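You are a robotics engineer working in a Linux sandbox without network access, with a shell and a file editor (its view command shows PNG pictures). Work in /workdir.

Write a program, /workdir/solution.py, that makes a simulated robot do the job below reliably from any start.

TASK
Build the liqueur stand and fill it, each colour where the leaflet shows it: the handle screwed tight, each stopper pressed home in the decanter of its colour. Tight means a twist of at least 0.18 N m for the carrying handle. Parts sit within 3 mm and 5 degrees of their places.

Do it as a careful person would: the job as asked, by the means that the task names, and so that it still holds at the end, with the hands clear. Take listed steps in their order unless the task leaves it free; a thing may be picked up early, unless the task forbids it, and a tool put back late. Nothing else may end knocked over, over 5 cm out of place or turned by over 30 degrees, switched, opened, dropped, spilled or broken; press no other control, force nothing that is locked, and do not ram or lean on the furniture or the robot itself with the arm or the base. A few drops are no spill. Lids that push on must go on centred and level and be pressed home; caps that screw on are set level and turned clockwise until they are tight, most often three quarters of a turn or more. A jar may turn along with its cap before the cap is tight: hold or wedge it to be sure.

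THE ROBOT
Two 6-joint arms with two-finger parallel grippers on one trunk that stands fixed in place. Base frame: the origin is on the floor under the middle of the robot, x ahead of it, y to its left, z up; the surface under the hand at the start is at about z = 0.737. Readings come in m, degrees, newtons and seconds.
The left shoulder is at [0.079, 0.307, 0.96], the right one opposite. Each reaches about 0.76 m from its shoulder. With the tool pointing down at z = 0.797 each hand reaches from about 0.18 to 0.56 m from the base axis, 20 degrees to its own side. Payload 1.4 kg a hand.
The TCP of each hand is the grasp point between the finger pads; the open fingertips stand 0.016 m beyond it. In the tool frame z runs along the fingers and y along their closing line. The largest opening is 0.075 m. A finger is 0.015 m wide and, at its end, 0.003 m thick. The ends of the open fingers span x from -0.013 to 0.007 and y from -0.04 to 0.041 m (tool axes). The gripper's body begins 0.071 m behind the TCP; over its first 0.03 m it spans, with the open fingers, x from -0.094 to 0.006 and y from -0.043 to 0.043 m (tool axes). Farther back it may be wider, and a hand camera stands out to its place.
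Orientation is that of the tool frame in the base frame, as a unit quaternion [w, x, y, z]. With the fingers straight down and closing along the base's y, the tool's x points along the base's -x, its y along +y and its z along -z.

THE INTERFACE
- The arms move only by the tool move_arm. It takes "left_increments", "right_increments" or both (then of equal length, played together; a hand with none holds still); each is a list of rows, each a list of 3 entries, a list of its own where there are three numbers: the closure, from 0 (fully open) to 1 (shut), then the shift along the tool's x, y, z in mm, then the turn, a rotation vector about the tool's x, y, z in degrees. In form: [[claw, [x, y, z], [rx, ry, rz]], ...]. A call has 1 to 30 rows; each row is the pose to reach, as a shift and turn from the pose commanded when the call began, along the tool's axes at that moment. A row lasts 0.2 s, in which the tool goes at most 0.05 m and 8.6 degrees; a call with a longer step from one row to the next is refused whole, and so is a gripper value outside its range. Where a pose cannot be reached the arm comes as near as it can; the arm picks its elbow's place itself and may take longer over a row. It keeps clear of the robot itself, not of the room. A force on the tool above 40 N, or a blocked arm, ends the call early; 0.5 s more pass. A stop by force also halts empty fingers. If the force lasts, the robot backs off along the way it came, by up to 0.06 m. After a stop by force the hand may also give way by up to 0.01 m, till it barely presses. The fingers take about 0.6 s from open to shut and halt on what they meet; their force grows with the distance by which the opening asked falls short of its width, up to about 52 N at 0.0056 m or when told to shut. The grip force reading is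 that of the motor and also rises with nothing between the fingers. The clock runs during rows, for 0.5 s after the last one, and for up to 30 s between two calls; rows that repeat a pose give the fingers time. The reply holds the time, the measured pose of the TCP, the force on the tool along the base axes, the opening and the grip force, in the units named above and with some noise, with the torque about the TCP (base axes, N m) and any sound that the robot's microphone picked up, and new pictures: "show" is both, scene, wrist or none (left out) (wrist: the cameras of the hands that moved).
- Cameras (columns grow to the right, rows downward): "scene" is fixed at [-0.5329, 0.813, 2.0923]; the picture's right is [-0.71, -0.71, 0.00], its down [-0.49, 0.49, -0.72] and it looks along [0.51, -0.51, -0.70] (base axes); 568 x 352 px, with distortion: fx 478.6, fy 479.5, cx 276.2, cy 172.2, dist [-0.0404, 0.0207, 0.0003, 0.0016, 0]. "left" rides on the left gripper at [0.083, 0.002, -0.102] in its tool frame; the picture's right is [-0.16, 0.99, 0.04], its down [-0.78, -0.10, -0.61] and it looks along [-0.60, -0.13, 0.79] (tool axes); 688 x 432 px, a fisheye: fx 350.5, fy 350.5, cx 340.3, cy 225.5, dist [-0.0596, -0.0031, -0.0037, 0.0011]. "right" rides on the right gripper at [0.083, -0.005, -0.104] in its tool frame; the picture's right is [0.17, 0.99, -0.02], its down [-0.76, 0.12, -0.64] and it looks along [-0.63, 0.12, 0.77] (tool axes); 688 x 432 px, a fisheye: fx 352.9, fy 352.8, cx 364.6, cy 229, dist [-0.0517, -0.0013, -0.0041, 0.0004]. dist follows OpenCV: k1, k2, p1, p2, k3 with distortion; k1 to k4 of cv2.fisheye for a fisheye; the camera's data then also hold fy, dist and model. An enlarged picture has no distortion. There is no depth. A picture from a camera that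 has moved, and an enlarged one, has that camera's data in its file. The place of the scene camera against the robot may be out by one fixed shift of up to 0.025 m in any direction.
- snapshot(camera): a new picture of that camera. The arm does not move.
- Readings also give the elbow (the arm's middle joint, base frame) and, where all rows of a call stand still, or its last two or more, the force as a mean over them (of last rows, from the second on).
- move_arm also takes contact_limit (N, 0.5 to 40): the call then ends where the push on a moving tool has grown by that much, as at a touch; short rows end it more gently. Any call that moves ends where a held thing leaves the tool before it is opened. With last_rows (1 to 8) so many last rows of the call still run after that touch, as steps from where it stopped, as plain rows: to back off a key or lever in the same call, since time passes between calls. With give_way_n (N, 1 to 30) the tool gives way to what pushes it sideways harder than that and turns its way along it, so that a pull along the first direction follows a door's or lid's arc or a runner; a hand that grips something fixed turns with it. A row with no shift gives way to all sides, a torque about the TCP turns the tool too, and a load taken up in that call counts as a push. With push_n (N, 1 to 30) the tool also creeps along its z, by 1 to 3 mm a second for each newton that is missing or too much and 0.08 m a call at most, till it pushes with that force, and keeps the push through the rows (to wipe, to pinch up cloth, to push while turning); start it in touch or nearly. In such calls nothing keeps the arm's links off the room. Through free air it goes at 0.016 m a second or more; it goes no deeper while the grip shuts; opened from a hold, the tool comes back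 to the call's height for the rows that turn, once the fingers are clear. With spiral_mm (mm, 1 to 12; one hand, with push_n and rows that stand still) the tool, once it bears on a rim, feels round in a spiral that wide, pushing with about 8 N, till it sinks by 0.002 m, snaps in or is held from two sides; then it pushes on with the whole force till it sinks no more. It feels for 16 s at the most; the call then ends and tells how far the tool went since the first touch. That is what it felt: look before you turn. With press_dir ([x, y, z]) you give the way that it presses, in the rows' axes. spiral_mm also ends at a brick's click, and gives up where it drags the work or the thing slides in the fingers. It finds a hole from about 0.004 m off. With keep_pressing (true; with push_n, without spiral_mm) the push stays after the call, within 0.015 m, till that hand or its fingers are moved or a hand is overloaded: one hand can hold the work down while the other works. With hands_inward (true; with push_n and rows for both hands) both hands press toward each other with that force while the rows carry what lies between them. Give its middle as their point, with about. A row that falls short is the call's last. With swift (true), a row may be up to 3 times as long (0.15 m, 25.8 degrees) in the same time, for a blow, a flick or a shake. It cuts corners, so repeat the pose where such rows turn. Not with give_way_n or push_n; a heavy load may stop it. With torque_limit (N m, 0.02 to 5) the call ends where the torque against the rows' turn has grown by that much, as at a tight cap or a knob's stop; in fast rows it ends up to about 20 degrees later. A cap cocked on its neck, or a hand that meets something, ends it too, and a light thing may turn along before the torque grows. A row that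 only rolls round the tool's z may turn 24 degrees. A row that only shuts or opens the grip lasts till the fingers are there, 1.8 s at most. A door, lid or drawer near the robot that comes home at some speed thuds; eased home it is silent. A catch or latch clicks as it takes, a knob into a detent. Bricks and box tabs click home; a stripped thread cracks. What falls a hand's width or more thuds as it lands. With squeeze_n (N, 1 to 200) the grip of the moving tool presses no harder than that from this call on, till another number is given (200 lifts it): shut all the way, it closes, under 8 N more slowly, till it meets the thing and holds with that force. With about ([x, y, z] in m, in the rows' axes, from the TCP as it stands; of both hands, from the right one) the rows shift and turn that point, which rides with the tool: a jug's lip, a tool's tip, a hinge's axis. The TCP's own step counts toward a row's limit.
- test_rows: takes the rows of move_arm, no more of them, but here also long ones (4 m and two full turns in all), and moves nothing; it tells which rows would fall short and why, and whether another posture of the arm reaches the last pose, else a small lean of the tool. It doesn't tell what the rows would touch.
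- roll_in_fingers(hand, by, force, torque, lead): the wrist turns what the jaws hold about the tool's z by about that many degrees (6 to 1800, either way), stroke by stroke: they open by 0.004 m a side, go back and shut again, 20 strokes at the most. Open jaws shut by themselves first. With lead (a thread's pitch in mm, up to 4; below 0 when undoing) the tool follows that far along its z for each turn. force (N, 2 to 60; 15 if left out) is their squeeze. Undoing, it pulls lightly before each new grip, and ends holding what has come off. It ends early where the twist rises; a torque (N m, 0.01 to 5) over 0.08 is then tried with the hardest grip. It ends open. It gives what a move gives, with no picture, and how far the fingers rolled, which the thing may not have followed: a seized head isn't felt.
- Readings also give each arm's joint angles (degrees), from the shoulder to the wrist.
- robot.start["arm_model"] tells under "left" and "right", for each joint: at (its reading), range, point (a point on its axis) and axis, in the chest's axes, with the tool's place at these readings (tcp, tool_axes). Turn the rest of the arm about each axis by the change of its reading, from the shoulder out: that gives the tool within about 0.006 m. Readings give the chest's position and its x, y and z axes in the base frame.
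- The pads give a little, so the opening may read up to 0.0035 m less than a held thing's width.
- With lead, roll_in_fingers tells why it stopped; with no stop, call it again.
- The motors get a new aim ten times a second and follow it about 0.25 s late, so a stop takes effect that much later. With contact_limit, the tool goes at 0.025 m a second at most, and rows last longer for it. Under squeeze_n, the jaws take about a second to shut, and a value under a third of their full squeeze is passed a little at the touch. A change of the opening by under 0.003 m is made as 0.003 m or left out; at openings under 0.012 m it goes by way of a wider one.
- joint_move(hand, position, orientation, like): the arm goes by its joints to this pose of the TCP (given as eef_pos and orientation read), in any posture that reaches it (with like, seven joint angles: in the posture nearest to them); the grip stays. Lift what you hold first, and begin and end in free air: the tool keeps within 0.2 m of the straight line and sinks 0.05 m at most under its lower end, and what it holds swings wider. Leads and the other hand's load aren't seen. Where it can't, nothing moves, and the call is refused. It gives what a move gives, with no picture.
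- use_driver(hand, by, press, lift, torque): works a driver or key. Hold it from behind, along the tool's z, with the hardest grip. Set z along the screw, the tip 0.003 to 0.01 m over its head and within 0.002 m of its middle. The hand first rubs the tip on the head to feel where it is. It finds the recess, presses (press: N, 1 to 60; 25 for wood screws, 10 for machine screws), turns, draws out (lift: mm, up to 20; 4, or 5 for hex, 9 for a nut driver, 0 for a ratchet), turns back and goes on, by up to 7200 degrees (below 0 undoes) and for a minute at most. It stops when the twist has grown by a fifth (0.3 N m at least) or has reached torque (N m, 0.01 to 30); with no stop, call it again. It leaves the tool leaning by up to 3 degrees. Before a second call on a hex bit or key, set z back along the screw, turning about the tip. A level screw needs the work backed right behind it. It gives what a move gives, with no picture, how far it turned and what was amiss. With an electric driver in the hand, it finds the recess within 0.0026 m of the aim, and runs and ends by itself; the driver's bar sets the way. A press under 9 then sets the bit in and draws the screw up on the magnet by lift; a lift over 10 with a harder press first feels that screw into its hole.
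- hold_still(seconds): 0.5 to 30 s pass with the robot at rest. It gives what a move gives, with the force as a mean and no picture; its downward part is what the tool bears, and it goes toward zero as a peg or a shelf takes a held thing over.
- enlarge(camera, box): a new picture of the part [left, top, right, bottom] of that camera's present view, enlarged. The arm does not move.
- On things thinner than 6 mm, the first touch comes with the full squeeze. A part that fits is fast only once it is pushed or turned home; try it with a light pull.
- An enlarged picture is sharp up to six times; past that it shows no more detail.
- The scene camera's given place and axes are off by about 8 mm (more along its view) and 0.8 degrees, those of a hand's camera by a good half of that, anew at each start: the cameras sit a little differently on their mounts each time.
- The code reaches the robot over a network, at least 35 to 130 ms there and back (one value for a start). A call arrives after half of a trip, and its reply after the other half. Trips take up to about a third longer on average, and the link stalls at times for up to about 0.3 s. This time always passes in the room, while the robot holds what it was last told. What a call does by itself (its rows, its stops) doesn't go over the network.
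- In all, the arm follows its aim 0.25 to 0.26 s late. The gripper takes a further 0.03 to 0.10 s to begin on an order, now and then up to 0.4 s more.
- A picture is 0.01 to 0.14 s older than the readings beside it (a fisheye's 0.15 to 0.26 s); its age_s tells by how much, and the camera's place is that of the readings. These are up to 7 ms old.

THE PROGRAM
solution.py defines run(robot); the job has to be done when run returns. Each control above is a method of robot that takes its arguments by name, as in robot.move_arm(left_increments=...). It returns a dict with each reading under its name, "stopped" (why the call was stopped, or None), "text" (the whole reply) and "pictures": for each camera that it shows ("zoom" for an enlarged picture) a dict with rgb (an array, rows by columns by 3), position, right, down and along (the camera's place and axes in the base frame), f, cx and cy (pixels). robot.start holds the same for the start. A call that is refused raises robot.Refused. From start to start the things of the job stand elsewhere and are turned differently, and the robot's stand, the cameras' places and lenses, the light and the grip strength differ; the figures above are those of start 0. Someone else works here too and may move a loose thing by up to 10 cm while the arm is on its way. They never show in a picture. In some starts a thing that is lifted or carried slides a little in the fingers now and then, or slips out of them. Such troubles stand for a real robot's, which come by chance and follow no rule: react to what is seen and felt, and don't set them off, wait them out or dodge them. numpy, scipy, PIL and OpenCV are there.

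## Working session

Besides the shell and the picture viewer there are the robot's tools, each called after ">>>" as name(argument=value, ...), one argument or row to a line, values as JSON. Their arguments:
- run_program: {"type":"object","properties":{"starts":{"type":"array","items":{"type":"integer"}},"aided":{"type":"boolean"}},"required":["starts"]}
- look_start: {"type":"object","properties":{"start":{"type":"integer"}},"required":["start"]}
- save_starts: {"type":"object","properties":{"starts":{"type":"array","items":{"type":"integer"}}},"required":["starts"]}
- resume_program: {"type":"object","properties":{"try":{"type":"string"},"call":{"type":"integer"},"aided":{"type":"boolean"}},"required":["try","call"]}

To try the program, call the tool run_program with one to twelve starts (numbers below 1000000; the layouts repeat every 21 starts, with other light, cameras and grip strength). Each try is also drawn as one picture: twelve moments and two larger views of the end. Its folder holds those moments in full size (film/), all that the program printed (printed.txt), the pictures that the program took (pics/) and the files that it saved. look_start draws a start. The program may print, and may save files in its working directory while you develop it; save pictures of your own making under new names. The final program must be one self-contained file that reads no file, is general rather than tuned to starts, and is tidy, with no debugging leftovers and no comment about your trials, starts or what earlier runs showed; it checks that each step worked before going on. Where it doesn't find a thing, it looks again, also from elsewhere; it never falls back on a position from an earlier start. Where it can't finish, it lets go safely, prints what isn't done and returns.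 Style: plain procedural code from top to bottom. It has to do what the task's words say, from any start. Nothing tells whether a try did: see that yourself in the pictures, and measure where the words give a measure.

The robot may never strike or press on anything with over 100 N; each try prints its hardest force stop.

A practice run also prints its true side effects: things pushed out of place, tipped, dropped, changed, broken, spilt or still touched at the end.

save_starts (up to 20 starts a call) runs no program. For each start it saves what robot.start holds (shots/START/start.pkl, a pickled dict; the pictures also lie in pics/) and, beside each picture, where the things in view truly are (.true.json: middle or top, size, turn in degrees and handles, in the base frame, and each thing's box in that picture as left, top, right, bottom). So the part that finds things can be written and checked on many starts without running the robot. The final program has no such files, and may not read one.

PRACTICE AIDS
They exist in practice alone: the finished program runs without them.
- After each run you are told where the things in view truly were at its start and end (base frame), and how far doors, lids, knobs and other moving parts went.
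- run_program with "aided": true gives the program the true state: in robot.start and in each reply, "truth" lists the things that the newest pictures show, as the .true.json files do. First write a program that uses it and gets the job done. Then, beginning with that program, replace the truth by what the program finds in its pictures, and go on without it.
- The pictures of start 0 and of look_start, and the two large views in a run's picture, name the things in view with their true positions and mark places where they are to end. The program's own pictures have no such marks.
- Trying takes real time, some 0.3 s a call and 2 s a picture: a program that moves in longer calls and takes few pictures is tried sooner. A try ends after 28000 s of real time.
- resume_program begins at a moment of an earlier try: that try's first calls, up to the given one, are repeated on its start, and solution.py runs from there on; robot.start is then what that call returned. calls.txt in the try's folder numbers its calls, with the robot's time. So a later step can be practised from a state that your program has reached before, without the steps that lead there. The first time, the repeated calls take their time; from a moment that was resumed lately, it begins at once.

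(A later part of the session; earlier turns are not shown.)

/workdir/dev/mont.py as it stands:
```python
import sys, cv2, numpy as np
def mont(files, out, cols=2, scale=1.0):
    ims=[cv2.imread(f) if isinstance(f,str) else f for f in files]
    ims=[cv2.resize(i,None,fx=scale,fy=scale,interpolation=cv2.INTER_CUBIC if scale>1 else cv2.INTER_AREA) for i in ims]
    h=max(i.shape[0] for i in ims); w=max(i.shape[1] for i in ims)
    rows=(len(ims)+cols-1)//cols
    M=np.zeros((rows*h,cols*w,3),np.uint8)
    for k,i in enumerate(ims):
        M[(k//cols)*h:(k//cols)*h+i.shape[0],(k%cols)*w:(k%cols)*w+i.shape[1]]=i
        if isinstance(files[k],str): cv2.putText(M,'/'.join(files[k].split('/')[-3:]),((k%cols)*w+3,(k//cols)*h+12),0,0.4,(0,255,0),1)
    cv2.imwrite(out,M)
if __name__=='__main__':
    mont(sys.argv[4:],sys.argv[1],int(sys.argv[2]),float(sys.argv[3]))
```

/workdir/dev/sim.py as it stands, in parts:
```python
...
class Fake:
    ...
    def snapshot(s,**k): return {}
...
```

```bash
cd /workdir/dev; P=../runs/039_start422/pics; python3 mont.py /workdir/v/a.png 4 0.42 $P/665_zoom.png $P/669_zoom.png $P/676_zoom.png $P/678_zoom.png $P/682_zoom.png $P/685_zoom.png $P/687_zoom.png $P/690_zoom.png $P/693_zoom.png $P/696_zoom.png $P/700_zoom.png $P/704_zoom.png; cat ../src/75_plan.py
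```

```text
# ---------------------------------------------------------------- planning the moves

TABLE = {"kind": "table", "T": pose()}
RELAY_COST = 1.2
SHOVE = 0.05
NO_MOVE = {"cost": np.inf}
BASE_SHIFTS = [(0, 0, 0)] + [about(2, angle * DEG) @ [-far, 0, 0] for far in (0.02, 0.038) for angle in (-80, -40, 0, 40, 80)]
BASE_TURNS = np.arange(-24, 25, 8) * DEG


def place_costs(thing, place, grips):
    return {hand: rate_grips(hand, thing, pose_of(place), grips, place["depth"] + LEAD_IN)[0] for hand in SIDE}


def best_grip(thing, T, grips, costs):
    """The cheapest way to hold a thing at T, given what each hand's grips cost at the move's other end."""
    best = NO_MOVE
    for hand, cost in costs.items():
        usable = some_grips(dict(grips, cost=grips["cost"] + cost), np.isfinite(cost))
        if len(usable["cost"]):
            here, tools = rate_grips(hand, thing, T, usable)
            i = np.argmin(here + usable["cost"])
            if here[i] + usable["cost"][i] < best["cost"]:
                best = dict(some_grips(usable, i), cost=here[i] + usable["cost"][i], hand=hand, thing=thing, tool=tools[i])
    return best


def on_table(T):
    return {"host": TABLE, "at": T, "depth": 0.0, "proud": 0.0 if T[2, 2] > 0.7 else 0.01}


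def spare_places(thing, count):
    """Some places where a thing could be set down for a while: on bare table, or for the plate on its rest."""
    kind, chance, cells = thing["kind"], world["chance"], world["cells"]
    if kind == "plate":
        steps = chance.uniform(-1, 1, (12 * count, 6)) * (0, 0, 1.6, 0.016, 0.045, 0)
        steps[:, 3] *= np.cos(steps[:, 2])
        poses = shifted(known("rest")[0]["T"] @ nudge(steps), UP * height_of("rest"))
        room = clearance(placed_balls(poses, thing_balls(kind)), obstacles(thing, *known("rest")))
        return [on_table(T) for T in poses[room > 4 * MM]]
    taken = clearance(np.append(cells + UP * 0.01, 0 * cells[..., :1], axis=2)[..., None, :], obstacles()) < 0.035
    cells = cells[cv2.erode(np.uint8((world["bare"] > 0) | taken), np.ones((3, 3), np.uint8), borderValue=0) > 0]
    places = []
    for _ in range(count):
        lying = kind in ("stopper", "pillar") or (not upright(thing) and chance.random() < 0.5)
        poses = shifted(resting_poses(kind, lying, 24)[chance.integers(24)], cells)
        room = clearance(placed_balls(poses, thing_balls(kind)), obstacles(thing))
        cost = length(cells[:, :2] - chance.normal((0.42, 0), (0.08, 0.25))) - 3 * room
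        if (room > 0.015).any():
            places.append(on_table(poses[np.argmin(cost + 9 * (room <= 0.015))]))
    return places


def cheapest(moves):
    return min(moves, key=lambda move: move["cost"], default=NO_MOVE)


def moves_to(thing, stops, grips):
    """The best move of a thing to each of some places that it can reach."""
    rated = {hand: rate_grips(hand, thing, thing["T"], grips) for hand in SIDE}
    grips, costs = dict(grips, index=np.arange(len(grips["T"]))), {hand: rated[hand][0] for hand in SIDE}
    moves = [dict(best_grip(thing, pose_of(stop), grips, costs), to=stop) for stop in stops]
    return [dict(move, tool=rated[move["hand"]][1][move["index"]]) for move in moves if np.isfinite(move["cost"])]


def later_costs(things, holes):
    """For each of the things, how much harder it gets to fill the holes with the others once that one is used."""
    if not 0 < len(holes) < len(things):
        return np.zeros(len(things))
    grips = grips_of(things[0]["kind"])
    costs = [[min(best_grip(thing, thing["T"], grips, there)["cost"], 6) for thing in things]
             for there in (place_costs(things[0], place, grips) for place in holes)]
    totals = {order: sum(row[i] for row, i in zip(costs, order)) for order in itertools.permutations(range(len(things)), len(holes))}
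    without = np.array([min(total for order, total in totals.items() if i not in order) for i in range(len(things))])
    return without - without.min()


def plan_move(things, place, holes):
    """The best first move that brings one of the things to a place: straight there, or by way of a stop."""
    moves, later = [], dict(zip(map(id, things), later_costs(things, [h for h in holes if h["colour"] == place["colour"]])))
    for awkward, count, good_enough in ((False, 12, 3.5), (True, 16, 7), (True, 40, 20)):
        grips = grips_of(things[0]["kind"], awkward)
        there = place_costs(things[0], place, grips)
        moves += [dict(best_grip(thing, thing["T"], grips, there), to=place) for thing in things]
        if cheapest(moves)["cost"] > good_enough:
            stops = [dict(stop, onward=RELAY_COST + best_grip(things[0], pose_of(stop), grips, there)["cost"])
                     for stop in holes + spare_places(things[0], count)]
            stops = [stop for stop in stops if stop["onward"] < cheapest(moves)["cost"]]
            for thing in things:
                first = any_grips(thing) if good_enough > 7 else grips
                moves += [dict(move, cost=move["cost"] + move["to"]["onward"]) for move in moves_to(thing, stops, first)]
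        if cheapest(moves)["cost"] < good_enough + RELAY_COST:
            break
    return min(moves, key=lambda move: move["cost"] + later.get(id(move.get("thing")), 0))


def cost_among(things, thing, grips=None):
    """What the easiest grip on a thing would cost if only these other things were there."""
    present, world["things"] = world["things"], things
    grips = grips or any_grips(thing)
    cost = best_grip(thing, thing["T"], grips, dict.fromkeys(SIDE, 0 * grips["cost"]))["cost"]
    world["things"] = present
    return cost


def move_away(thing, point):
    """The best move of a thing to a handy place that is well away from a point."""
    grips = grips_of(thing["kind"])
    stops = [stop for stop in spare_places(thing, 40) if length(stop["at"][:3, 3] - point) > 0.24
             and cost_among(obstacles(thing), dict(thing, T=stop["at"]), grips) < 1]
    return cheapest(moves_to(thing, stops, any_grips(thing)))


def shove_along(thing, way):
    """The best push of a lying thing along a way with shut fingers; the handier it lies then, the cheaper."""
    path = shifted(thing["T"], np.outer([0.4, 0.7, 1], way * SHOVE))
    if clearance(placed_balls(path, thing_balls(thing["kind"])), obstacles(thing)).min() < 5 * MM:
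        return NO_MOVE
    behind = middle_of(thing) - np.outer(np.arange(0, 0.1, MM), way)
    behind = behind[np.argmax(distance(thing, to_local(thing["T"], behind)) > 0.014)]
    push, moves = way * (SHOVE + 0.008), []
    for hand in SIDE:
        x, y, _ = to_local(SHOULDER[hand], behind)
        yaw, pitch, roll = world["chance"].uniform((-0.6, 1.9, -1.7), (0.6, 3.1, 1.7), (8000, 3)).T
        tools = pose(behind, about(2, yaw + np.arctan2(y, x)) @ about(1, pitch) @ about(2, roll)) @ pose((0, 0, 3 * MM - TIP))
        cost = np.zeros(len(tools))
        for step in np.outer([0, 1, 0.5], push):
            free = np.isfinite(cost)
            cost[free] += rate_tools(hand, shifted(tools[free], step), 0 * cost[free], thing, shifted(thing["T"], step), HOVER) / 3
        moves.append({"cost": cost.min(), "hand": hand, "thing": thing, "tool": tools[cost.argmin()], "push": push})
    move, shoved = cheapest(moves), dict(thing, T=path[-1])
    if np.isfinite(move["cost"]):
        move["cost"] += min(cost_among(obstacles(thing), shoved, grips_of(thing["kind"], awkward=True)), 5)
        move["cost"] += 150 * max(min(length((middle_of(shoved) - SHOULDER[hand][:3, 3])[:2]) for hand in SIDE) - 0.64, 0)
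    return dict(move, width=0.0, opening=0.0)


def make_room(thing):
    """A move that frees a thing which is hard to grip: a loose neighbour is taken away, or else it is shoved."""
    others = [t for t in loose_things() if t is not thing and t["kind"] in PROFILE]
    others.sort(key=lambda t: length(middle_of(t) - middle_of(thing)))
    present = cost_among(obstacles(), thing)
    if present < 5:
        return NO_MOVE
    for count, other in enumerate(others[:5], 1):
        if cost_among(obstacles(*others[:count]), thing) < min(present - 3, 7):
            move = move_away(other, middle_of(thing))
            if np.isfinite(move["cost"]):
                return move
    return cheapest(shove_along(thing, way) for way in about(2, np.arange(0, 360, 15) * DEG)[:, 0] if not upright(thing))


def unless_too_hard(move, things):
    """The given move of one of the things; if it is very hard, a move that frees one of them first."""
    return cheapest([move] + [make_room(thing) for thing in things if move["cost"] > 10])


def set_aside(hand):
    """Put down on the table what the hand holds, if anything. A thing that hangs askew touches down early."""
    thing = arms[hand]["held"]
    places = spare_places(thing, 30) + [on_table(thing["origin"])] if thing else []
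    costs = [rate_grips(hand, thing, pose_of(place), grip_now(hand))[0][0] for place in places]
    for i, early in zip(np.argsort(costs), (0.0, 0.01, 0.02, 0.02)):
        if not has_dropped(hand) and lead_in(hand, dict(places[i], proud=max(places[i]["proud"], early))):
            let_go(hand, arms[hand]["release"])
            rise(hand)


def shove(move):
    """Push a thing along with shut fingers; where it ends up has to be seen."""
    glide(move["hand"], shifted(tool_pose(move["hand"]), move["push"]), 0.1)
    rise(move["hand"])
    forget(move["thing"])


def carry_out(move):
    """Shove a thing, or pick it up and put it into a place. Tells whether it is seen to sit there."""
    hand = move["hand"]
    if not (grasp if "push" in move else pick)(move):
        world["failures"].append((hand, move["tool"]))
    elif "push" in move:
        shove(move)
    elif lead_in(hand, move["to"]):
        let_go(hand, move["opening"])
        rise(hand)
        return sits_in(hand, move["thing"], move["to"])
    else:
        world["failures"].append((hand, tool_pose(hand)))
        set_aside(hand)
    return False


def hands_are_free():
    return not any(arm["held"] for arm in arms.values())


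def working_cost(base, T):
    """How hard it would be to lay the plate and to put in the glasses next to the handle, with the base at pose T."""
    parts = [{"kind": kind, "T": shifted(T, (0.008, 0, 0)) @ pose(sized([0, y, z]))}
             for kind, y, z in (("plate", 0, 49.5), ("handle", 0, 54.5), ("glass", 56, 22.3), ("glass", -56, 22.3))]
    # On the table the camera bars the flattest grips, so they take a stop in another hole.
    grips = plain_grips("glass")
    grips["cost"] += RELAY_COST * (grips["T"][:, 2, 2] > -0.45)
    filling = max(cost_among(parts, glass, grips) for glass in parts[2:])
    # Until the plate gives a hold for it, the base can be shifted but hardly turned.
    plate, grips = known("plate")[0], grips_of("plate")
    there = place_costs(plate, on_table(pose(T[:3, 3] + (0.004, 0, 0.08), base["T"][:3, :3])), grips)
    relayed = 1.5 + min(np.min(cost + grips["cost"]) for cost in there.values())
    return filling + min(best_grip(plate, plate["T"], grips, there)["cost"], relayed, 9)


def in_the_way(base, goal, things):
    """Those of the things that the base would come up against if it were shifted and then turned to a pose."""
    unturned = pose(goal[:3, 3], base["T"][:3, :3])
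    swept = placed_balls(np.vstack([between(T, unturned, np.linspace(0, 1, 4)) for T in (base["T"], goal)]), thing_balls("base"))
    gaps = [clearance(swept, [thing]) for thing in things]
    return [thing for thing, gap in zip(things, gaps) if gap.min() < min(0, gap[0] - 2 * MM)]


def handy_pose(base):
    """Where the base should stand: as it does, or shifted a little if that makes the work much easier."""
    others, options = [thing for thing in obstacles(*known("pillar")) if not thing.get("mounted")], []
    for shift, angle in itertools.product(BASE_SHIFTS, BASE_TURNS):
        T = shifted(base["T"], shift) @ pose(axes=about(2, angle))
        barring = in_the_way(base, between(base["T"], T, 1.1), others)
        if all(other["kind"] in GRIP_PLACES for other in barring):
            options.append((1.2 + 0.2 * len(barring) + 0.1 * abs(angle), T))
    best = (working_cost(base, base["T"]), base["T"])
    for bother, T in sorted(options, key=lambda option: option[0]):
        cost = bother + working_cost(base, T) if bother + 1.8 < best[0] else np.inf
        if cost < best[0]:
            best = (cost, T)
    return best[1]


def fetch_early(base, goal):
    """Bring forward what is in the base's way, and what the stand will hide from the hands once it is built up."""
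    stand = [{"kind": "stand", "T": goal, "box": sized([(-x, -y, 0), (x, y, z)])}
             for x, y, z in ((122, 87, 23), (115, 81, 56), (73, 71, 79), (81, 26, 95), (67, 16, 175))]
    for _ in range(8):
        take_stock([])
        fixed, moves = obstacles(base, *[t for t in loose_things() if sort_of(t) != "rack"]), []
        for thing in known("glass") + known("decanter") + known("stopper") + known("handle"):
            later = cost_among(fixed + stand[:2 if thing["kind"] == "handle" else 5], thing)
            if (later > 3.5 and later > min(cost_among(fixed + [base], thing) + 1.3, 4)) or in_the_way(base, goal, [thing]):
                moves.append(unless_too_hard(move_away(thing, goal[:3, 3]), [thing]))
        if np.isinf(cheapest(moves)["cost"]) or not hands_are_free():
            break
        carry_out(cheapest(moves))


def sliding_grip(part, change):
    """The best grip on the base's post or on the plate for sliding the stand by a change of pose."""
    kind = "post" if part["kind"] == "base" else "plate"
    grips, ways = plain_grips(kind), list(itertools.product(SIDE, spins_of(kind)))
    cost = grips["cost"]
    for step in (change, inverse(change)):
        move_stand(step)
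        cost = cost + [rate_tools(hand, part["T"] @ spin @ grips["T"], grips["opening"], part, part["T"], HOVER) for hand, spin in ways]
    way, i = np.unravel_index(cost.argmin(), cost.shape)
    return dict(some_grips(grips, i), cost=cost[way, i], hand=ways[way][0], thing=part, tool=part["T"] @ ways[way][1] @ grips["T"][i])


def slide_stand(part, goal):
    """Slide the stand over the table by the base or the plate, if the way is clear, until it is seen at its goal.

    The hand turns farther by the slack of fingers and pins. A plate that this has raised from its pillars counts as loose again.
    """
    base, slack = known("base")[0], 2.5 * DEG
    for _ in range(3):
        left = as_nudge(inverse(base["T"]) @ goal)
        if not part["mounted"] or (length(left[3:]) < 0.012 and (part is base or abs(left[2]) < 3 * DEG)):
            break
        end = pose(goal[:3, 3], base["T"][:3, :3]) if part is base else goal @ pose(axes=about(2, slack * np.sign(left[2])))
        blocked = in_the_way(base, end if part is base else goal, [thing for thing in obstacles() if not thing.get("mounted")])
        move = NO_MOVE if blocked else sliding_grip(part, end @ inverse(base["T"]))
        if np.isfinite(move["cost"]) and grasp(move):
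            hand, before = move["hand"], tool_pose(move["hand"])
            drag(hand, shifted(end, UP * (base["T"] - end)[2, 3]) @ inverse(base["T"]) @ before)
            move_stand(tool_pose(hand) @ inverse(before))
            set_fingers(hand, move["opening"], 2)
            rise(hand)
            find_stand_again(hand)
            part["mounted"] = part is base or sits_in(hand, part, part["place"])
            slack = np.clip(0.8 * wrap(yaw_of(end) - yaw_of(base["T"])) * np.sign(left[2]), 0, 8 * DEG)


def make_handy(part):
    """Slide the stand to where it is easy to work on; that place is chosen anew if someone has moved it."""
    base = known("base")[0]
    if length(base["T"][:3, 3] - base.get("left at", 0)) > 0.02:
        base["goal"] = handy_pose(base)
        fetch_early(base, base["goal"])
    slide_stand(part, base["goal"])
    base["left at"] = base["T"][:3, 3]


def easiest_order(kind, places):
    """An order in which to fill places so that those filled early bar the later ones least."""
    grips = plain_grips(kind)
    things, order = [{"kind": kind, "T": pose_of(place), "place": place} for place in places], []
    while things:
        costs = [cost_among(obstacles() + things, thing, grips) + 3 * thing["T"][0, 3] for thing in things]
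        order.insert(0, things.pop(np.argmin(costs))["place"])
    return order


def next_move(things, place, holes):
    """The move that gets one of the things nearer to a place; what is in the way there goes first."""
    shaft = placed_balls(shifted(pose_of(place), np.outer([0, 0.02, 0.04], UP)), thing_balls(things[0]["kind"]))
    for other in loose_things():
        if other["kind"] in PROFILE and clearance(shaft, [other]).min() < 2 * MM:
            if not any(other is thing for thing in things):
                return move_away(other, middle_of(other))
            things = [other]
    return unless_too_hard(plan_move(things, place, holes), things)


def bring(kind, place, holes=()):
    """Get a thing of that kind and of the place's colour into it, trying again as need be. Returns it, or None."""
    for _ in range(12):
        take_stock([kind])
        things = [t for t in loose_things() if t["kind"] == kind and place["colour"] in (None, t["colour"])]
        move = next_move(things, place, list(holes)) if things and hands_are_free() else NO_MOVE
        if np.isinf(move["cost"]):
            return None
        if carry_out(move) and move["to"] is place:
            thing = move["thing"]
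            thing.update(mounted=True, place=place, T=carried(kind, thing["T"], pose_of(place)) @ thing["T"])
            return thing
    return None
```

View /workdir/v/a.png

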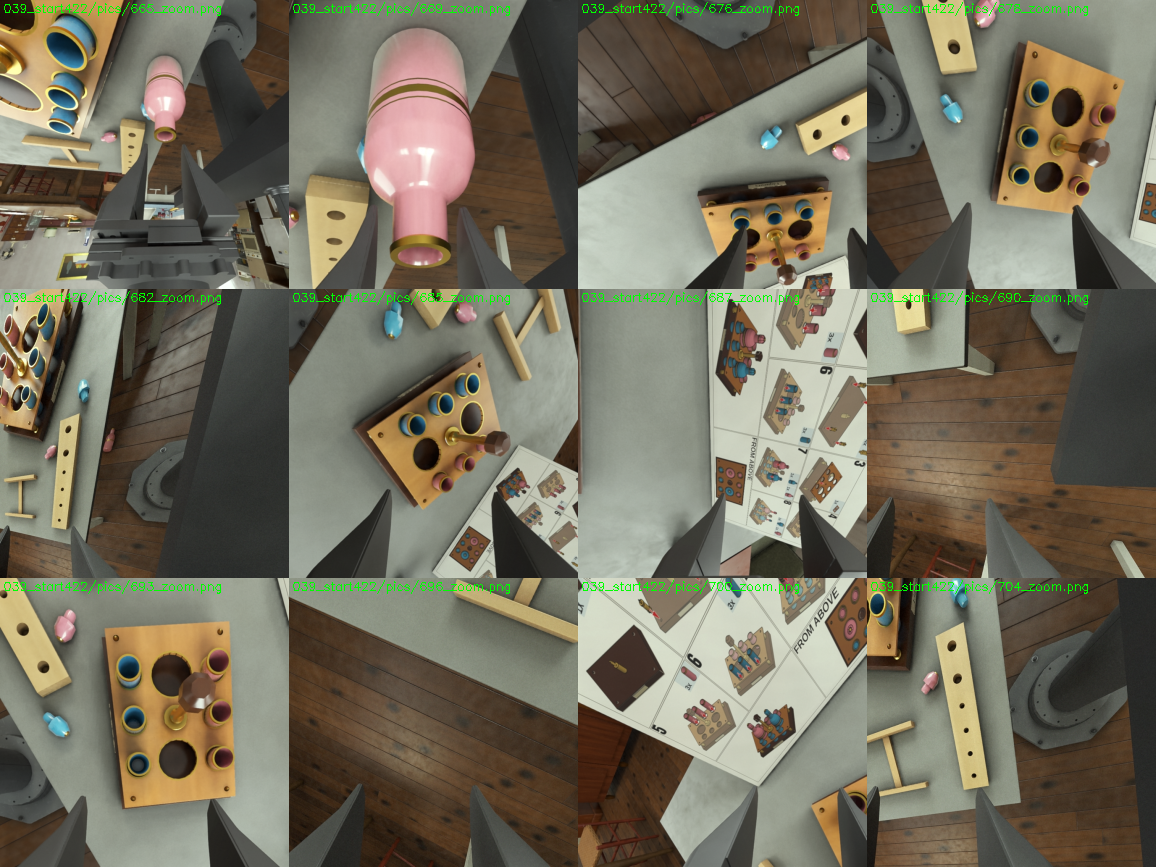

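```bash
cd /workdir; cp solution.py final_039.py; cat > solution.py <<'EOF'
def run(robot):
    print(robot.start["text"])
    print(robot.start["stopped"])
    robot.snapshot(camera="right")
    robot.snapshot(camera="scene")
    print(robot.hold_still(seconds=2)["text"])
    robot.snapshot(camera="scene")
EOF
cat src/40_move.py
```

```text
# ---------------------------------------------------------------- moving and looking

def read_pose(reply, hand):
    w, x, y, z = reply[hand + "_orientation"]
    return pose(reply[hand + "_eef_pos"], Rotation.from_quat([x, y, z, w]).as_matrix())


def picture_pose(picture):
    return pose(picture["position"], turn(turn_vector(np.column_stack([picture[k] for k in ("right", "down", "along")]))))


def take_readings(reply):
    world["snaps"] = world.get("snaps", 0) + ("snap" in reply.get("text", ""))
    for hand, arm in arms.items():
        arm["read"] = read_pose(reply, hand)
        q = solve_joints(inverse(SHOULDER[hand]) @ arm["read"])
        arm["drift"] = np.clip(arm["drift"] + (q - arm["q"]) / (0.1 * DEG), -1, 1)
        arm.update(q=q, width=reply[hand + "_gripper_width"], force=np.array(reply[hand + "_wrist_force"]),
                   torque=np.array(reply[hand + "_torque"]))
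        if arm["held"]:
            arm["held"]["T"] = tool_pose(hand) @ arm["held"]["in hand"]


def wake_up(robot):
    world.clear()
    world.update(robot=robot, scale=1.0, table=TABLE_HEIGHT, things=[], sightings=[], views=[], templates={},
                 failures=[], chance=np.random.default_rng(0))
    for hand in SIDE:
        lens = robot.start["pictures"][hand]
        arms[hand] = {"errors": USUAL_ERRORS, "lens": lens, "mount": inverse(read_pose(robot.start, hand)) @ picture_pose(lens),
                      "q": np.zeros(6), "drift": np.zeros(6), "opening": WIDEST, "held": None}
    take_readings(robot.start)
    for arm in arms.values():
        arm["aim"] = arm["q"]


def play(hand, postures, openings=None, **options):
    """Run through postures, a row each. Returns why the arm was stopped, or None."""
    arm, robot = arms[hand], world["robot"]
    openings = np.broadcast_to(arm["opening"] if openings is None else openings, len(postures))
    for first in range(0, len(postures), 30):
        aims, widths = np.array(postures[first:first + 30]), openings[first:first + 30]
        steps = as_nudge(inverse(link_frames(arm["aim"])[-1]) @ link_frames(aims)[-1])
        rows = [[float(np.clip(1 - width / WIDEST, 0, 1)), (step[3:] / MM).tolist(), (step[:3] / DEG).tolist()]
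                for step, width in zip(steps, widths)]
        reply = robot.move_arm(**{hand + "_increments": rows}, **options)
        take_readings(reply)
        arm.update(aim=arm["q"] if reply["stopped"] else aims[-1], opening=float(widths[-1]))
        if reply["stopped"]:
            return reply["stopped"]
    return None


def paced(postures, pace):
    """Pick rows from a finely divided way, so that the tool starts and ends gently."""
    tools = link_frames(postures)[-1]
    steps = as_nudge(inverse(tools[:-1]) @ tools[1:])
    rows = np.append(0, np.cumsum(np.maximum(length(steps[:, 3:]) / 0.046, length(steps[:, :3]) / (8 * DEG)) + 1e-9))
    count = int(rows[-1] / pace + 2.3)
    speed = np.minimum(np.minimum(np.arange(count) + 1, count - np.arange(count)) / 2.2, 1)
    marks = np.cumsum(speed) / speed.sum() * rows[-1]
    return np.column_stack([np.interp(np.append(marks, rows[-1]), rows, joint) for joint in postures.T])


def travel(hand, goal):
    """Take the arm round all things to a posture. Tells whether it got there."""
    for _ in range(2):
        postures = route(hand, goal)
        if postures is None:
            return False
        trim(hand)
        if not any(play(hand, paced(np.linspace(arms[hand]["aim"], q, 60), 1.0)) for q in postures):
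            return True
        if arms[hand]["held"] and not still_holds(hand):
            return False
    return False


def glide(hand, T, pace=0.4, **options):
    """Move the tool straight to pose T. Returns why it was stopped, or None."""
    postures = joints_for(hand, between(tool_at(hand, arms[hand]["aim"]), T, np.linspace(0, 1, 30)), arms[hand]["drift"])
    return play(hand, paced(postures, pace), **options)


def trim(hand):
    """In free air: allow from now on for what the arm hangs off its aim. The first millimetres are mere friction."""
    arm = arms[hand]
    off = length((tool_pose(hand) - tool_at(hand, arm["aim"]))[:3, 3])
    arm["aim"] = arm["aim"] + (arm["q"] - arm["aim"]) * np.interp(off, [1.5 * MM, 6 * MM], [0.2, 0.8])


def settle(hand, T, tolerance=1.5 * MM):
    """Glide to T, a few times if the tool comes to rest off it. False if it is blocked."""
    for _ in range(3):
        trim(hand)
        if glide(hand, T):
            return False
        off = length((tool_pose(hand) - T)[:3, 3])
        if off < tolerance:
            break
    return off < 6 * MM


def drag(hand, T):
    """Draw what the hand grips to pose T in small steps, allowing in each for what the joints have yielded so far."""
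    arm = arms[hand]
    for tool in shifted(between(tool_pose(hand), T, np.minimum(np.arange(1, 17) / 14, 1) ** 1.4), -UP * 0.5 * MM):
        aim = joints_for(hand, tool) + 0.9 * (arm["aim"] - arm["q"])
        if play(hand, np.linspace(arm["aim"], aim, 3)[1:]) or length((tool_pose(hand) - tool)[:3, 3]) > 0.015:
            break
    play(hand, np.linspace(arm["aim"], arm["q"], 6)[1:])


def set_fingers(hand, opening, rows=1, **options):
    arm = arms[hand]
    return play(hand, [arm["aim"]] * rows, np.linspace(arm["width"], opening, rows + 1)[1:], **options)


def shut_on(hand, width):
    """Shut the fingers gently on a thing of that width, and go on if the first touch cuts the call short."""
    if play(hand, [arms[hand]["aim"]] * 4, [width + 4 * MM, width, 0, 0]):
        set_fingers(hand, 0.0, 2)


def still_holds(hand):
    return arms[hand]["width"] > 3 * MM


def look(hand, points, margin=0.01, widest=1.0):
    """An enlarged picture of the surroundings of some points, or None if they are out of view."""
    arm, lens = arms[hand], arms[hand]["lens"]
    around = np.reshape(points, (-1, 1, 3)) + margin * np.vstack([np.eye(3), -np.eye(3)])
    local = to_local(tool_pose(hand) @ camera_mount(hand), around.reshape(-1, 3))
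    angle = np.minimum(np.arctan2(length(local[:, :2]), local[:, 2]), widest)
    radius = lens["f"] * angle * np.polyval([*lens["dist"][::-1], 1], angle ** 2)
    pixels = unit(local[:, :2]) * radius[:, None] + [lens["cx"], lens["cy"]]
    middle, half = (pixels.max(0) + pixels.min(0)) / 2, np.maximum(np.ptp(pixels, axis=0) / 2, 55)
    box = np.clip([middle - half, middle + half], 0, lens["rgb"].shape[1::-1]).astype(int)
    if np.ptp(box, axis=0).min() < 30:
        return None
    picture = world["robot"].enlarge(camera=hand, box=box.ravel().tolist())["pictures"]["zoom"]
    q = solve_joints(inverse(SHOULDER[hand]) @ picture_pose(picture) @ inverse(arm["mount"]))
    return place_view({"rgb": picture["rgb"], "f": picture["f"], "centre": np.array([picture["cx"], picture["cy"]]),
                       "hand": hand, "q": q, "drift": arm["drift"], "width": arm["width"], "cache": {}})


def place_view(view):
    """Work out where camera and fingers were for a picture, by what is now known of the arm."""
    tool = true_frames(view["hand"], arms[view["hand"]]["errors"], view["q"], view["drift"])[-1]
    view.update(T=tool @ camera_mount(view["hand"]), fingers=[{"kind": "fingers", "T": tool, "opening": view["width"]}])
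    return view


def look_at(hand, thing, margin=0.01, widest=1.0):
    return look(hand, corners_of(thing), margin, widest)


def viewpoints(hand, point, radius, count=50000):
    """Random postures whose camera shows a ball round the point beside the fingers; and the cameras' places."""
    q = world["chance"].uniform(JOINT_RANGE[0] + 5 * DEG, JOINT_RANGE[1] - 5 * DEG, (count, 6))
    x, y, _ = to_local(SHOULDER[hand], point)
    q[:, 0] = np.arctan2(y, x) + q[:, 0] * 0.5
    q[:, 1] = world["chance"].uniform(0, 115 * DEG, count) - q[:, 2] - q[:, 3]
    q = q[leeway(q) > 5 * DEG]
    tool = tool_at(hand, q)
    eye = camera_mount(hand)[:3, 3]
    sight = rotate(np.swapaxes(tool[:, :3, :3], 1, 2), point - tool[:, :3, 3]) - eye
    size = np.arctan2(radius, length(sight))
    shows = ((np.abs(np.arctan2(-sight[:, 0], sight[:, 2]) - 17 * DEG) < np.maximum(14 * DEG - size, 4 * DEG))
             & (np.abs(np.arcsin(unit(sight)[:, 1])) < np.maximum(34 * DEG - size, 10 * DEG)))
    q, tool = q[shows], tool[shows]
    free = room_around(hand, q) > 0.025
    return q[free], tool[free, :3, 3] + tool[free, :3, :3] @ eye


def park(hand):
    """Fold the arm away on its own side."""
    goal = DEG * np.array([38 * SIDE[hand], -22, 8, 72, 0, 0])
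    return effort(goal - arms[hand]["q"]) < 0.05 or travel(hand, goal)
```

>>> resume_program(
  try="039_start422",
  call=620,
)

```text
start 422: the program ran to its end; ended at 1005 s after 4 calls; force stops 0; side effects: liqueur pink decanter is still touched; picture: runs/040_start422/film.png
truly, at the start (base frame, m): liqueur stand base middle [0.532, -0.204, 0.778], turned -93.0 degrees; brass pillar middle [0.335, -0.034, 0.768], turned -93.0 degrees; brass pillar middle [0.465, 0.188, 0.768], turned -163.0 degrees; brass pillar middle [0.337, 0.029, 0.768], turned -113.0 degrees; brass pillar middle [0.396, 0.23, 0.768], turned -55.0 degrees; gallery plate middle [0.58, 0.101, 0.767], turned -105.0 degrees; opaline glass middle [0.661, -0.248, 0.772], turned -156.0 degrees; opaline glass middle [0.336, -0.661, 0.772], turned -153.0 degrees; opaline glass middle [0.524, -0.498, 0.772], turned 78.0 degrees; opaline glass middle [0.606, -0.455, 0.772], turned 132.0 degrees; opaline glass middle [0.518, -0.429, 0.772], turned 174.0 degrees; opaline glass middle [0.37, -0.291, 0.772], turned 52.0 degrees; opaline decanter middle [0.328, -0.202, 0.804], turned 110.0 degrees; opaline decanter middle [0.605, -0.589, 0.804], turned -80.0 degrees; carrying handle middle [0.477, -0.671, 0.759], turned -148.0 degrees; stopper middle [0.44, -0.025, 0.755], turned -60.0 degrees
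truly, at the end (base frame, m): liqueur stand base middle [0.501, -0.224, 0.778], turned -116.0 degrees; brass pillar middle [0.518, -0.352, 0.779], turned -127.0 degrees; brass pillar middle [0.485, -0.095, 0.779], turned 110.0 degrees; brass pillar middle [0.39, -0.29, 0.779], turned -131.0 degrees; brass pillar middle [0.613, -0.157, 0.779], turned -160.0 degrees; gallery plate middle [0.501, -0.224, 0.798], turned -116.0 degrees; opaline glass middle [0.58, -0.194, 0.796], turned 156.0 degrees; opaline glass middle [0.553, -0.25, 0.796], turned 60.0 degrees; opaline glass middle [0.527, -0.306, 0.796], turned 104.0 degrees; opaline glass middle [0.475, -0.143, 0.796], turned -169.0 degrees; opaline glass middle [0.423, -0.252, 0.796], turned 28.0 degrees; opaline glass middle [0.448, -0.198, 0.796], turned -109.0 degrees; opaline decanter middle [0.329, -0.202, 0.805], turned 110.0 degrees; opaline decanter middle [0.605, -0.589, 0.804], turned -80.0 degrees; carrying handle middle [0.501, -0.224, 0.863], turned -104.0 degrees; stopper middle [0.44, -0.025, 0.755], turned -60.0 degrees
clock: 1001.4
left_eef_pos: [0.2448, 0.4465, 1.0972]
left_orientation: [0.261, -0.315, 0.908, 0.091]
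left_wrist_force: [1.2, 0.1, 0.0]
left_mean force: [-0.23, 0.1, -0.12]
left_torque: [-0.02, -0.03, 0.02]
left_gripper_width: 0.0286
left_gripper_force: 0.1
left_joint angles: [-38.4, -21.7, 0.0, 97.4, 72.2, 90.0, -0.2]
left_elbow: [-0.001, 0.2521, 1.2049]
right_eef_pos: [0.3283, -0.2018, 0.8557]
right_orientation: [-0.128, 0.724, -0.658, -0.16]
right_wrist_force: [-0.6, -0.6, 6.3]
right_mean force: [-0.81, -0.52, 3.43]
right_torque: [-0.03, -0.14, -0.02]
right_gripper_width: 0.0234
right_gripper_force: 59.8
right_joint angles: [14.8, 8.8, 0.0, 123.7, 45.0, 66.5, -80.1]
right_elbow: [0.1191, -0.285, 1.221]
right joints allow a turn about the tool's z of: [210.0, -30.0]
chest position: [0.0, 0.0002, 0.96]
chest axes: [[1.0, 0.0, 0.0001], [0.0, 1.0, 0.0], [-0.0001, 0.0, 1.0]]
None
clock: 1004.3
left_eef_pos: [0.2448, 0.4465, 1.0972]
left_orientation: [0.261, -0.315, 0.908, 0.091]
left_wrist_force: [-0.2, 0.4, 0.1]
left_mean force: [0.05, 0.0, 0.01]
left_torque: [0.0, 0.01, 0.0]
left_gripper_width: 0.0286
left_gripper_force: 0.1
left_joint angles: [-38.4, -21.7, 0.0, 97.4, 72.2, 90.0, -0.2]
left_elbow: [-0.001, 0.2521, 1.2049]
right_eef_pos: [0.3283, -0.2018, 0.8557]
right_orientation: [-0.128, 0.724, -0.659, -0.16]
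right_wrist_force: [-0.7, -0.3, 6.1]
right_mean force: [-0.24, -0.05, 5.77]
right_torque: [-0.05, -0.19, 0.02]
right_gripper_width: 0.0234
right_gripper_force: 59.8
right_joint angles: [14.8, 8.8, 0.0, 123.7, 45.0, 66.5, -80.1]
right_elbow: [0.1191, -0.285, 1.221]
chest position: [0.0, 0.0002, 0.96]
chest axes: [[1.0, 0.0, 0.0001], [0.0, 1.0, 0.0], [-0.0001, 0.0, 1.0]]
```

>>> resume_program(
  try="039_start422",
  call=621,
)

```text
start 422: the program ran to its end; ended at 1006 s after 4 calls; force stops 0; side effects: liqueur pink decanter is still touched; picture: runs/041_start422/film.png
truly, at the start (base frame, m): liqueur stand base middle [0.532, -0.204, 0.778], turned -93.0 degrees; brass pillar middle [0.335, -0.034, 0.768], turned -93.0 degrees; brass pillar middle [0.465, 0.188, 0.768], turned -163.0 degrees; brass pillar middle [0.337, 0.029, 0.768], turned -113.0 degrees; brass pillar middle [0.396, 0.23, 0.768], turned -55.0 degrees; gallery plate middle [0.58, 0.101, 0.767], turned -105.0 degrees; opaline glass middle [0.661, -0.248, 0.772], turned -156.0 degrees; opaline glass middle [0.336, -0.661, 0.772], turned -153.0 degrees; opaline glass middle [0.524, -0.498, 0.772], turned 78.0 degrees; opaline glass middle [0.606, -0.455, 0.772], turned 132.0 degrees; opaline glass middle [0.518, -0.429, 0.772], turned 174.0 degrees; opaline glass middle [0.37, -0.291, 0.772], turned 52.0 degrees; opaline decanter middle [0.328, -0.202, 0.804], turned 110.0 degrees; opaline decanter middle [0.605, -0.589, 0.804], turned -80.0 degrees; carrying handle middle [0.477, -0.671, 0.759], turned -148.0 degrees; stopper middle [0.44, -0.025, 0.755], turned -60.0 degrees
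truly, at the end (base frame, m): liqueur stand base middle [0.501, -0.224, 0.778], turned -116.0 degrees; brass pillar middle [0.518, -0.352, 0.779], turned -127.0 degrees; brass pillar middle [0.39, -0.29, 0.779], turned -131.0 degrees; gallery plate middle [0.501, -0.224, 0.798], turned -116.0 degrees; opaline glass middle [0.58, -0.194, 0.796], turned 156.0 degrees; opaline glass middle [0.553, -0.25, 0.796], turned 60.0 degrees; opaline glass middle [0.527, -0.306, 0.796], turned 104.0 degrees; opaline glass middle [0.475, -0.143, 0.796], turned -169.0 degrees; opaline glass middle [0.423, -0.252, 0.796], turned 28.0 degrees; opaline glass middle [0.448, -0.198, 0.796], turned -109.0 degrees; opaline decanter middle [0.328, -0.201, 0.843], turned 110.0 degrees; opaline decanter middle [0.605, -0.589, 0.804], turned -80.0 degrees; carrying handle middle [0.501, -0.224, 0.863], turned -104.0 degrees; stopper middle [0.44, -0.025, 0.755], turned -60.0 degrees; stopper middle [0.348, -0.132, 0.756], turned 107.0 degrees; peg holder middle [0.39, 0.06, 0.754], turned -94.0 degrees
clock: 1003.1
left_eef_pos: [0.2448, 0.4464, 1.0972]
left_orientation: [0.261, -0.315, 0.908, 0.091]
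left_wrist_force: [1.2, 0.1, 0.0]
left_torque: [-0.04, 0.03, 0.01]
left_gripper_width: 0.0286
left_gripper_force: 0.1
left_joint angles: [-38.4, -21.7, 0.0, 97.4, 72.2, 90.0, -0.2]
left_elbow: [-0.0011, 0.2521, 1.2051]
right_eef_pos: [0.3275, -0.2007, 0.8944]
right_orientation: [-0.125, 0.724, -0.659, -0.162]
right_wrist_force: [-0.2, -1.6, -2.5]
right_torque: [0.01, -0.02, 0.03]
right_gripper_width: 0.0234
right_gripper_force: 59.6
right_joint angles: [15.0, 5.4, 0.0, 117.9, 54.6, 66.5, -80.0]
right_elbow: [0.1041, -0.2879, 1.2232]
right joints allow a turn about the tool's z of: [210.0, -30.0]
chest position: [0.0001, 0.0002, 0.96]
chest axes: [[1.0, 0.0, 0.0], [0.0, 1.0, 0.0], [0.0, 0.0, 1.0]]
None
clock: 1006.0
left_eef_pos: [0.2448, 0.4464, 1.0972]
left_orientation: [0.261, -0.315, 0.908, 0.091]
left_wrist_force: [0.2, 0.2, 0.0]
left_mean force: [-0.04, -0.3, -0.15]
left_torque: [-0.01, 0.02, 0.02]
left_gripper_width: 0.0286
left_gripper_force: 0.0
left_joint angles: [-38.4, -21.7, 0.0, 97.4, 72.2, 90.0, -0.2]
left_elbow: [-0.0011, 0.2521, 1.2051]
right_eef_pos: [0.3275, -0.2007, 0.8944]
right_orientation: [-0.125, 0.724, -0.659, -0.162]
right_wrist_force: [-0.4, -0.2, -3.1]
right_mean force: [-0.82, -0.86, -3.07]
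right_torque: [0.01, -0.01, 0.03]
right_gripper_width: 0.0234
right_gripper_force: 59.6
right_joint angles: [15.0, 5.4, 0.0, 117.9, 54.6, 66.5, -80.0]
right_elbow: [0.1031, -0.2879, 1.223]
chest position: [0.0001, 0.0002, 0.96]
chest axes: [[1.0, 0.0, 0.0], [0.0, 1.0, 0.0], [0.0, 0.0, 1.0]]
```

>>> resume_program(
  try="039_start422",
  call=622,
)

```text
start 422: the program ran to its end; ended at 1008 s after 4 calls; force stops 0; side effects: none; picture: runs/042_start422/film.png
truly, at the start (base frame, m): liqueur stand base middle [0.532, -0.204, 0.778], turned -93.0 degrees; brass pillar middle [0.335, -0.034, 0.768], turned -93.0 degrees; brass pillar middle [0.465, 0.188, 0.768], turned -163.0 degrees; brass pillar middle [0.337, 0.029, 0.768], turned -113.0 degrees; brass pillar middle [0.396, 0.23, 0.768], turned -55.0 degrees; gallery plate middle [0.58, 0.101, 0.767], turned -105.0 degrees; opaline glass middle [0.661, -0.248, 0.772], turned -156.0 degrees; opaline glass middle [0.336, -0.661, 0.772], turned -153.0 degrees; opaline glass middle [0.524, -0.498, 0.772], turned 78.0 degrees; opaline glass middle [0.606, -0.455, 0.772], turned 132.0 degrees; opaline glass middle [0.518, -0.429, 0.772], turned 174.0 degrees; opaline glass middle [0.37, -0.291, 0.772], turned 52.0 degrees; opaline decanter middle [0.328, -0.202, 0.804], turned 110.0 degrees; opaline decanter middle [0.605, -0.589, 0.804], turned -80.0 degrees; carrying handle middle [0.477, -0.671, 0.759], turned -148.0 degrees; stopper middle [0.44, -0.025, 0.755], turned -60.0 degrees
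truly, at the end (base frame, m): liqueur stand base middle [0.501, -0.224, 0.778], turned -116.0 degrees; brass pillar middle [0.518, -0.352, 0.779], turned -127.0 degrees; brass pillar middle [0.39, -0.29, 0.779], turned -131.0 degrees; gallery plate middle [0.501, -0.224, 0.798], turned -116.0 degrees; opaline glass middle [0.58, -0.194, 0.796], turned 156.0 degrees; opaline glass middle [0.553, -0.25, 0.796], turned 60.0 degrees; opaline glass middle [0.527, -0.306, 0.796], turned 104.0 degrees; opaline glass middle [0.475, -0.143, 0.796], turned -169.0 degrees; opaline glass middle [0.423, -0.252, 0.796], turned 28.0 degrees; opaline glass middle [0.448, -0.198, 0.796], turned -109.0 degrees; opaline decanter middle [0.381, -0.134, 0.77], turned 130.0 degrees; opaline decanter middle [0.605, -0.589, 0.804], turned -80.0 degrees; carrying handle middle [0.501, -0.224, 0.863], turned -104.0 degrees; stopper middle [0.44, -0.025, 0.755], turned -60.0 degrees; stopper middle [0.339, -0.114, 0.755], turned 173.0 degrees; peg holder middle [0.39, 0.06, 0.754], turned -94.0 degrees
clock: 1004.3
left_eef_pos: [0.2448, 0.4464, 1.0972]
left_orientation: [0.261, -0.315, 0.908, 0.091]
left_wrist_force: [1.2, 0.1, 0.0]
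left_mean force: [-0.3, 0.15, -0.12]
left_torque: [-0.02, -0.03, 0.02]
left_gripper_width: 0.0286
left_gripper_force: 0.1
left_joint angles: [-38.4, -21.7, 0.0, 97.4, 72.2, 90.0, -0.2]
left_elbow: [-0.001, 0.2521, 1.2049]
right_eef_pos: [0.3278, -0.2013, 0.8953]
right_orientation: [-0.126, 0.725, -0.658, -0.16]
right_wrist_force: [1.5, -0.9, 0.0]
right_mean force: [1.33, -0.34, -1.28]
right_torque: [0.05, 0.0, 0.0]
right_gripper_width: 0.0304
right_gripper_force: 0.1
right_joint angles: [15.0, 5.2, 0.0, 117.9, 54.5, 66.7, -80.0]
right_elbow: [0.1031, -0.289, 1.223]
right joints allow a turn about the tool's z of: [210.0, -30.0]
chest position: [0.0001, 0.0002, 0.96]
chest axes: [[1.0, 0.0, 0.0], [0.0, 1.0, 0.0], [0.0, 0.0, 1.0]]
None
clock: 1007.3
left_eef_pos: [0.2448, 0.4464, 1.0972]
left_orientation: [0.261, -0.315, 0.908, 0.091]
left_wrist_force: [-0.2, 0.4, 0.1]
left_mean force: [0.04, 0.01, 0.01]
left_torque: [0.0, 0.01, 0.0]
left_gripper_width: 0.0286
left_gripper_force: 0.1
left_joint angles: [-38.4, -21.7, 0.0, 97.4, 72.2, 90.0, -0.2]
left_elbow: [-0.001, 0.2521, 1.2049]
right_eef_pos: [0.3278, -0.2013, 0.8953]
right_orientation: [-0.126, 0.725, -0.658, -0.16]
right_wrist_force: [1.4, -0.6, 0.2]
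right_mean force: [1.9, -0.34, -0.32]
right_torque: [0.01, -0.01, 0.02]
right_gripper_width: 0.0304
right_gripper_force: 0.0
right_joint angles: [15.0, 5.2, 0.0, 117.9, 54.5, 66.7, -80.0]
right_elbow: [0.1031, -0.289, 1.223]
chest position: [0.0001, 0.0002, 0.96]
chest axes: [[1.0, 0.0, 0.0], [0.0, 1.0, 0.0], [0.0, 0.0, 1.0]]
```

```bash
cd /workdir; cp final_039.py solution.py; sed -n '/^def effort/,$p' src/34_clear.py; cat src/90_run.py
```

```text
def effort(step):
    """About how many metres the hand's farthest part goes in a change of posture."""
    return length(step * [0.6, 0.45, 0.35, 0.28, 0.22, 0.14])


def tightness(hand, a, b):
    """The least gap on the way from posture a to b, and how far the hand goes close to things."""
    count = int(effort(b - a) / 0.012) + 2
    gaps = room_around(hand, np.linspace(a, b, count))
    return gaps.min(), 0.012 * ((1 - gaps / ROOMY) ** 2).sum()


def route(hand, goal):
    """Postures that lead clear of everything to the goal, or None."""
    start, chance = arms[hand]["q"], world["chance"]
    ends = np.array([start, goal])
    needed = min(0.014, room_around(hand, ends).min() - 2 * MM)
    tools = tool_at(hand, ends)
    inward = unit((SHOULDER[hand][:3, 3] - tools[:, :3, 3]) * [1, 1, 0])
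    nodes = np.vstack([ends] + [joints_for(hand, shifted(tools, UP * up + inward * back - tools[:, :3, 2] * out))
                                for up, back, out in ((0.04, 0, 0), (0.09, 0.01, 0), (0.15, 0.04, 0),
                                                      (0.06, 0.06, 0), (0.02, 0, 0.06), (0.17, 0.13, 0))])
    nodes = nodes[(leeway(nodes) > -6 * DEG * (nodes[:, 2] < JOINT_RANGE[0, 2])) | (np.arange(len(nodes)) < 2)]
    tested = {}
    for _ in range(4):
        costs = effort(nodes[:, None] - nodes) + 0.06
        for _ in range(60):
            for pair, cost in tested.items():
                costs[pair] = costs[pair[::-1]] = cost
            total, before = dijkstra(costs, indices=0, return_predecessors=True)
            if total[1] > 100:
                break
            path = [1]
            while path[0]:
                path.insert(0, before[path[0]])
            fresh = [pair for pair in zip(path, path[1:]) if pair not in tested]
            if not fresh:
                return nodes[path[1:]]
            for pair in fresh:
                least, close = tightness(hand, *nodes[list(pair)])
                tested[pair] = costs[pair] + 6 * close if least > needed else 1e3
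        extra = ends[chance.integers(2, size=300)] + chance.normal(size=(300, 6)) * chance.uniform(0.1, 0.6, (300, 1))
        extra = extra[leeway(extra) > 0]
        nodes = np.vstack([nodes, extra[room_around(hand, extra) > 0.03][:14]])
    return None


# ---------------------------------------------------------------- the job

def hole(host, spot, seat, entry, colour=None, proud=0.0):
    """A place, from the heights in mm at which a thing is seated and at which it enters; it may stay a little proud."""
    return {"host": host, "at": pose(sized([*spot, seat])), "depth": float(sized(entry - seat)), "colour": colour, "proud": proud * MM}


def get_bearings():
    """Calibrate the arms, find all things and read the leaflet. Returns the base and the plan."""
    world["things"] = [{"kind": "unknown", "T": pose(), "rough": True, "box": [(near, -0.9, 0), (1.0, 0.9, TABLE_HEIGHT + high)]}
                       for near, high in ((0.2, 0.13), (0.7, 0.3))]
    base, hand = find_base()
    if not (base and calibrate(hand, base) and calibrate(OTHER[hand], base)):
        return None, None
    base["mounted"] = True
    world["things"].append(base)
    world["cells"] = plane_grid((0.2, -0.85), (0.92, 0.95), 0.03, world["table"])
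    world.update(unseen=nearness(middle_of(base), 0.55), bare=np.zeros(world["cells"].shape[:2]))
    if not take_stock(set(STOCK) - {"rack"}):
        return base, None
    world["things"] = [thing for thing in world["things"] if thing["kind"] != "unknown"]
    return base, find_front(base) and known("leaflet")[0]["plan"]


def fill(kind, places):
    """Put a thing into each of the places; those still empty can serve as stops. Tells whether that worked."""
    places = easiest_order(kind, places)
    return all(bring(kind, place, places[i + 1:]) for i, place in enumerate(places))


def lay_plate(base):
    """Lay the plate on the pillars and turn the stand by it as need be. Returns the plate once it lies flat, or None."""
    for _ in range(3):
        plate = bring("plate", hole(base, (0, 0), 49.5, 66.8))
        if not plate:
            break
        make_handy(plate)
        if plate["mounted"]:
            return plate
    return None


def build():
    """Go through the leaflet's steps. Returns the first one that could not be done, or None."""
    base, plan = get_bearings()
    if not plan:
        return "finding the parts and reading the leaflet"
    make_handy(base)

    if not fill("pillar", [hole(base, corner, 10.3, 22.3) for corner in CORNERS]):
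        return "setting the pillars into the base"
    make_handy(base)

    plate = lay_plate(base)
    if not plate:
        return "laying the plate on the pillars"

    if not fasten_handle(hole(plate, (0, 0), 8.5, 17.3, proud=2)):
        return "screwing the handle tight"

    for kind, row in (("glass", BACK_ROW), ("glass", FRONT_ROW), ("decanter", MIDDLE_ROW)):
        if not fill(kind, [hole(plate, spot, -27.2, 5, plan[spot]) for spot in row]):
            return f"putting each {kind} in its place"

    necks = [hole(decanter, (0, 0), 103, 118, decanter["colour"], proud=1.5) for decanter in known("decanter") if decanter.get("mounted")]
    pressed = [press_home(neck) for neck in easiest_order("stopper", necks)]
    if not all(pressed):
        return "pressing the stoppers home"
    return None


def withdraw():
    """Put down whatever is still held and take both hands clear."""
    for hand in list(SIDE) * 2:
        set_aside(hand)
        park(hand)


def run(robot):
    wake_up(robot)
    try:
        undone = build()
    except robot.Refused as refusal:
        undone = f"the step in which the robot refused a call ({refusal})"
    withdraw()
    print(f"Not done: {undone}, and all that follows it." if undone else "The stand is built and filled.")
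```

```bash
cd /workdir/dev; cat > ends.py <<'EOF'
import sys,glob,cv2
from mont import mont
ims=[]
for d in sorted(glob.glob(f'/workdir/runs/{sys.argv[1]}_start*')):
    if len(sys.argv)>2 and d.split('start')[-1] not in sys.argv[2:]: continue
    f=sorted(glob.glob(d+'/film/*.png'))[-1]
    im=cv2.imread(f); h,w=im.shape[:2]
    im=im[int(h*.10):int(h*.72),int(w*.36):int(w*.92)]
    im=cv2.resize(im,(640,int(640*im.shape[0]/im.shape[1])),interpolation=cv2.INTER_CUBIC)
    cv2.putText(im,d.split('/')[-1],(5,20),0,.6,(0,255,0),2); ims.append(im)
mont(ims,'/workdir/v/a.png',3,1.0)
print(h,w)
EOF
python3 ends.py 039 400 403 406 409 413 415 418 428 432
```

```text
400 640
```

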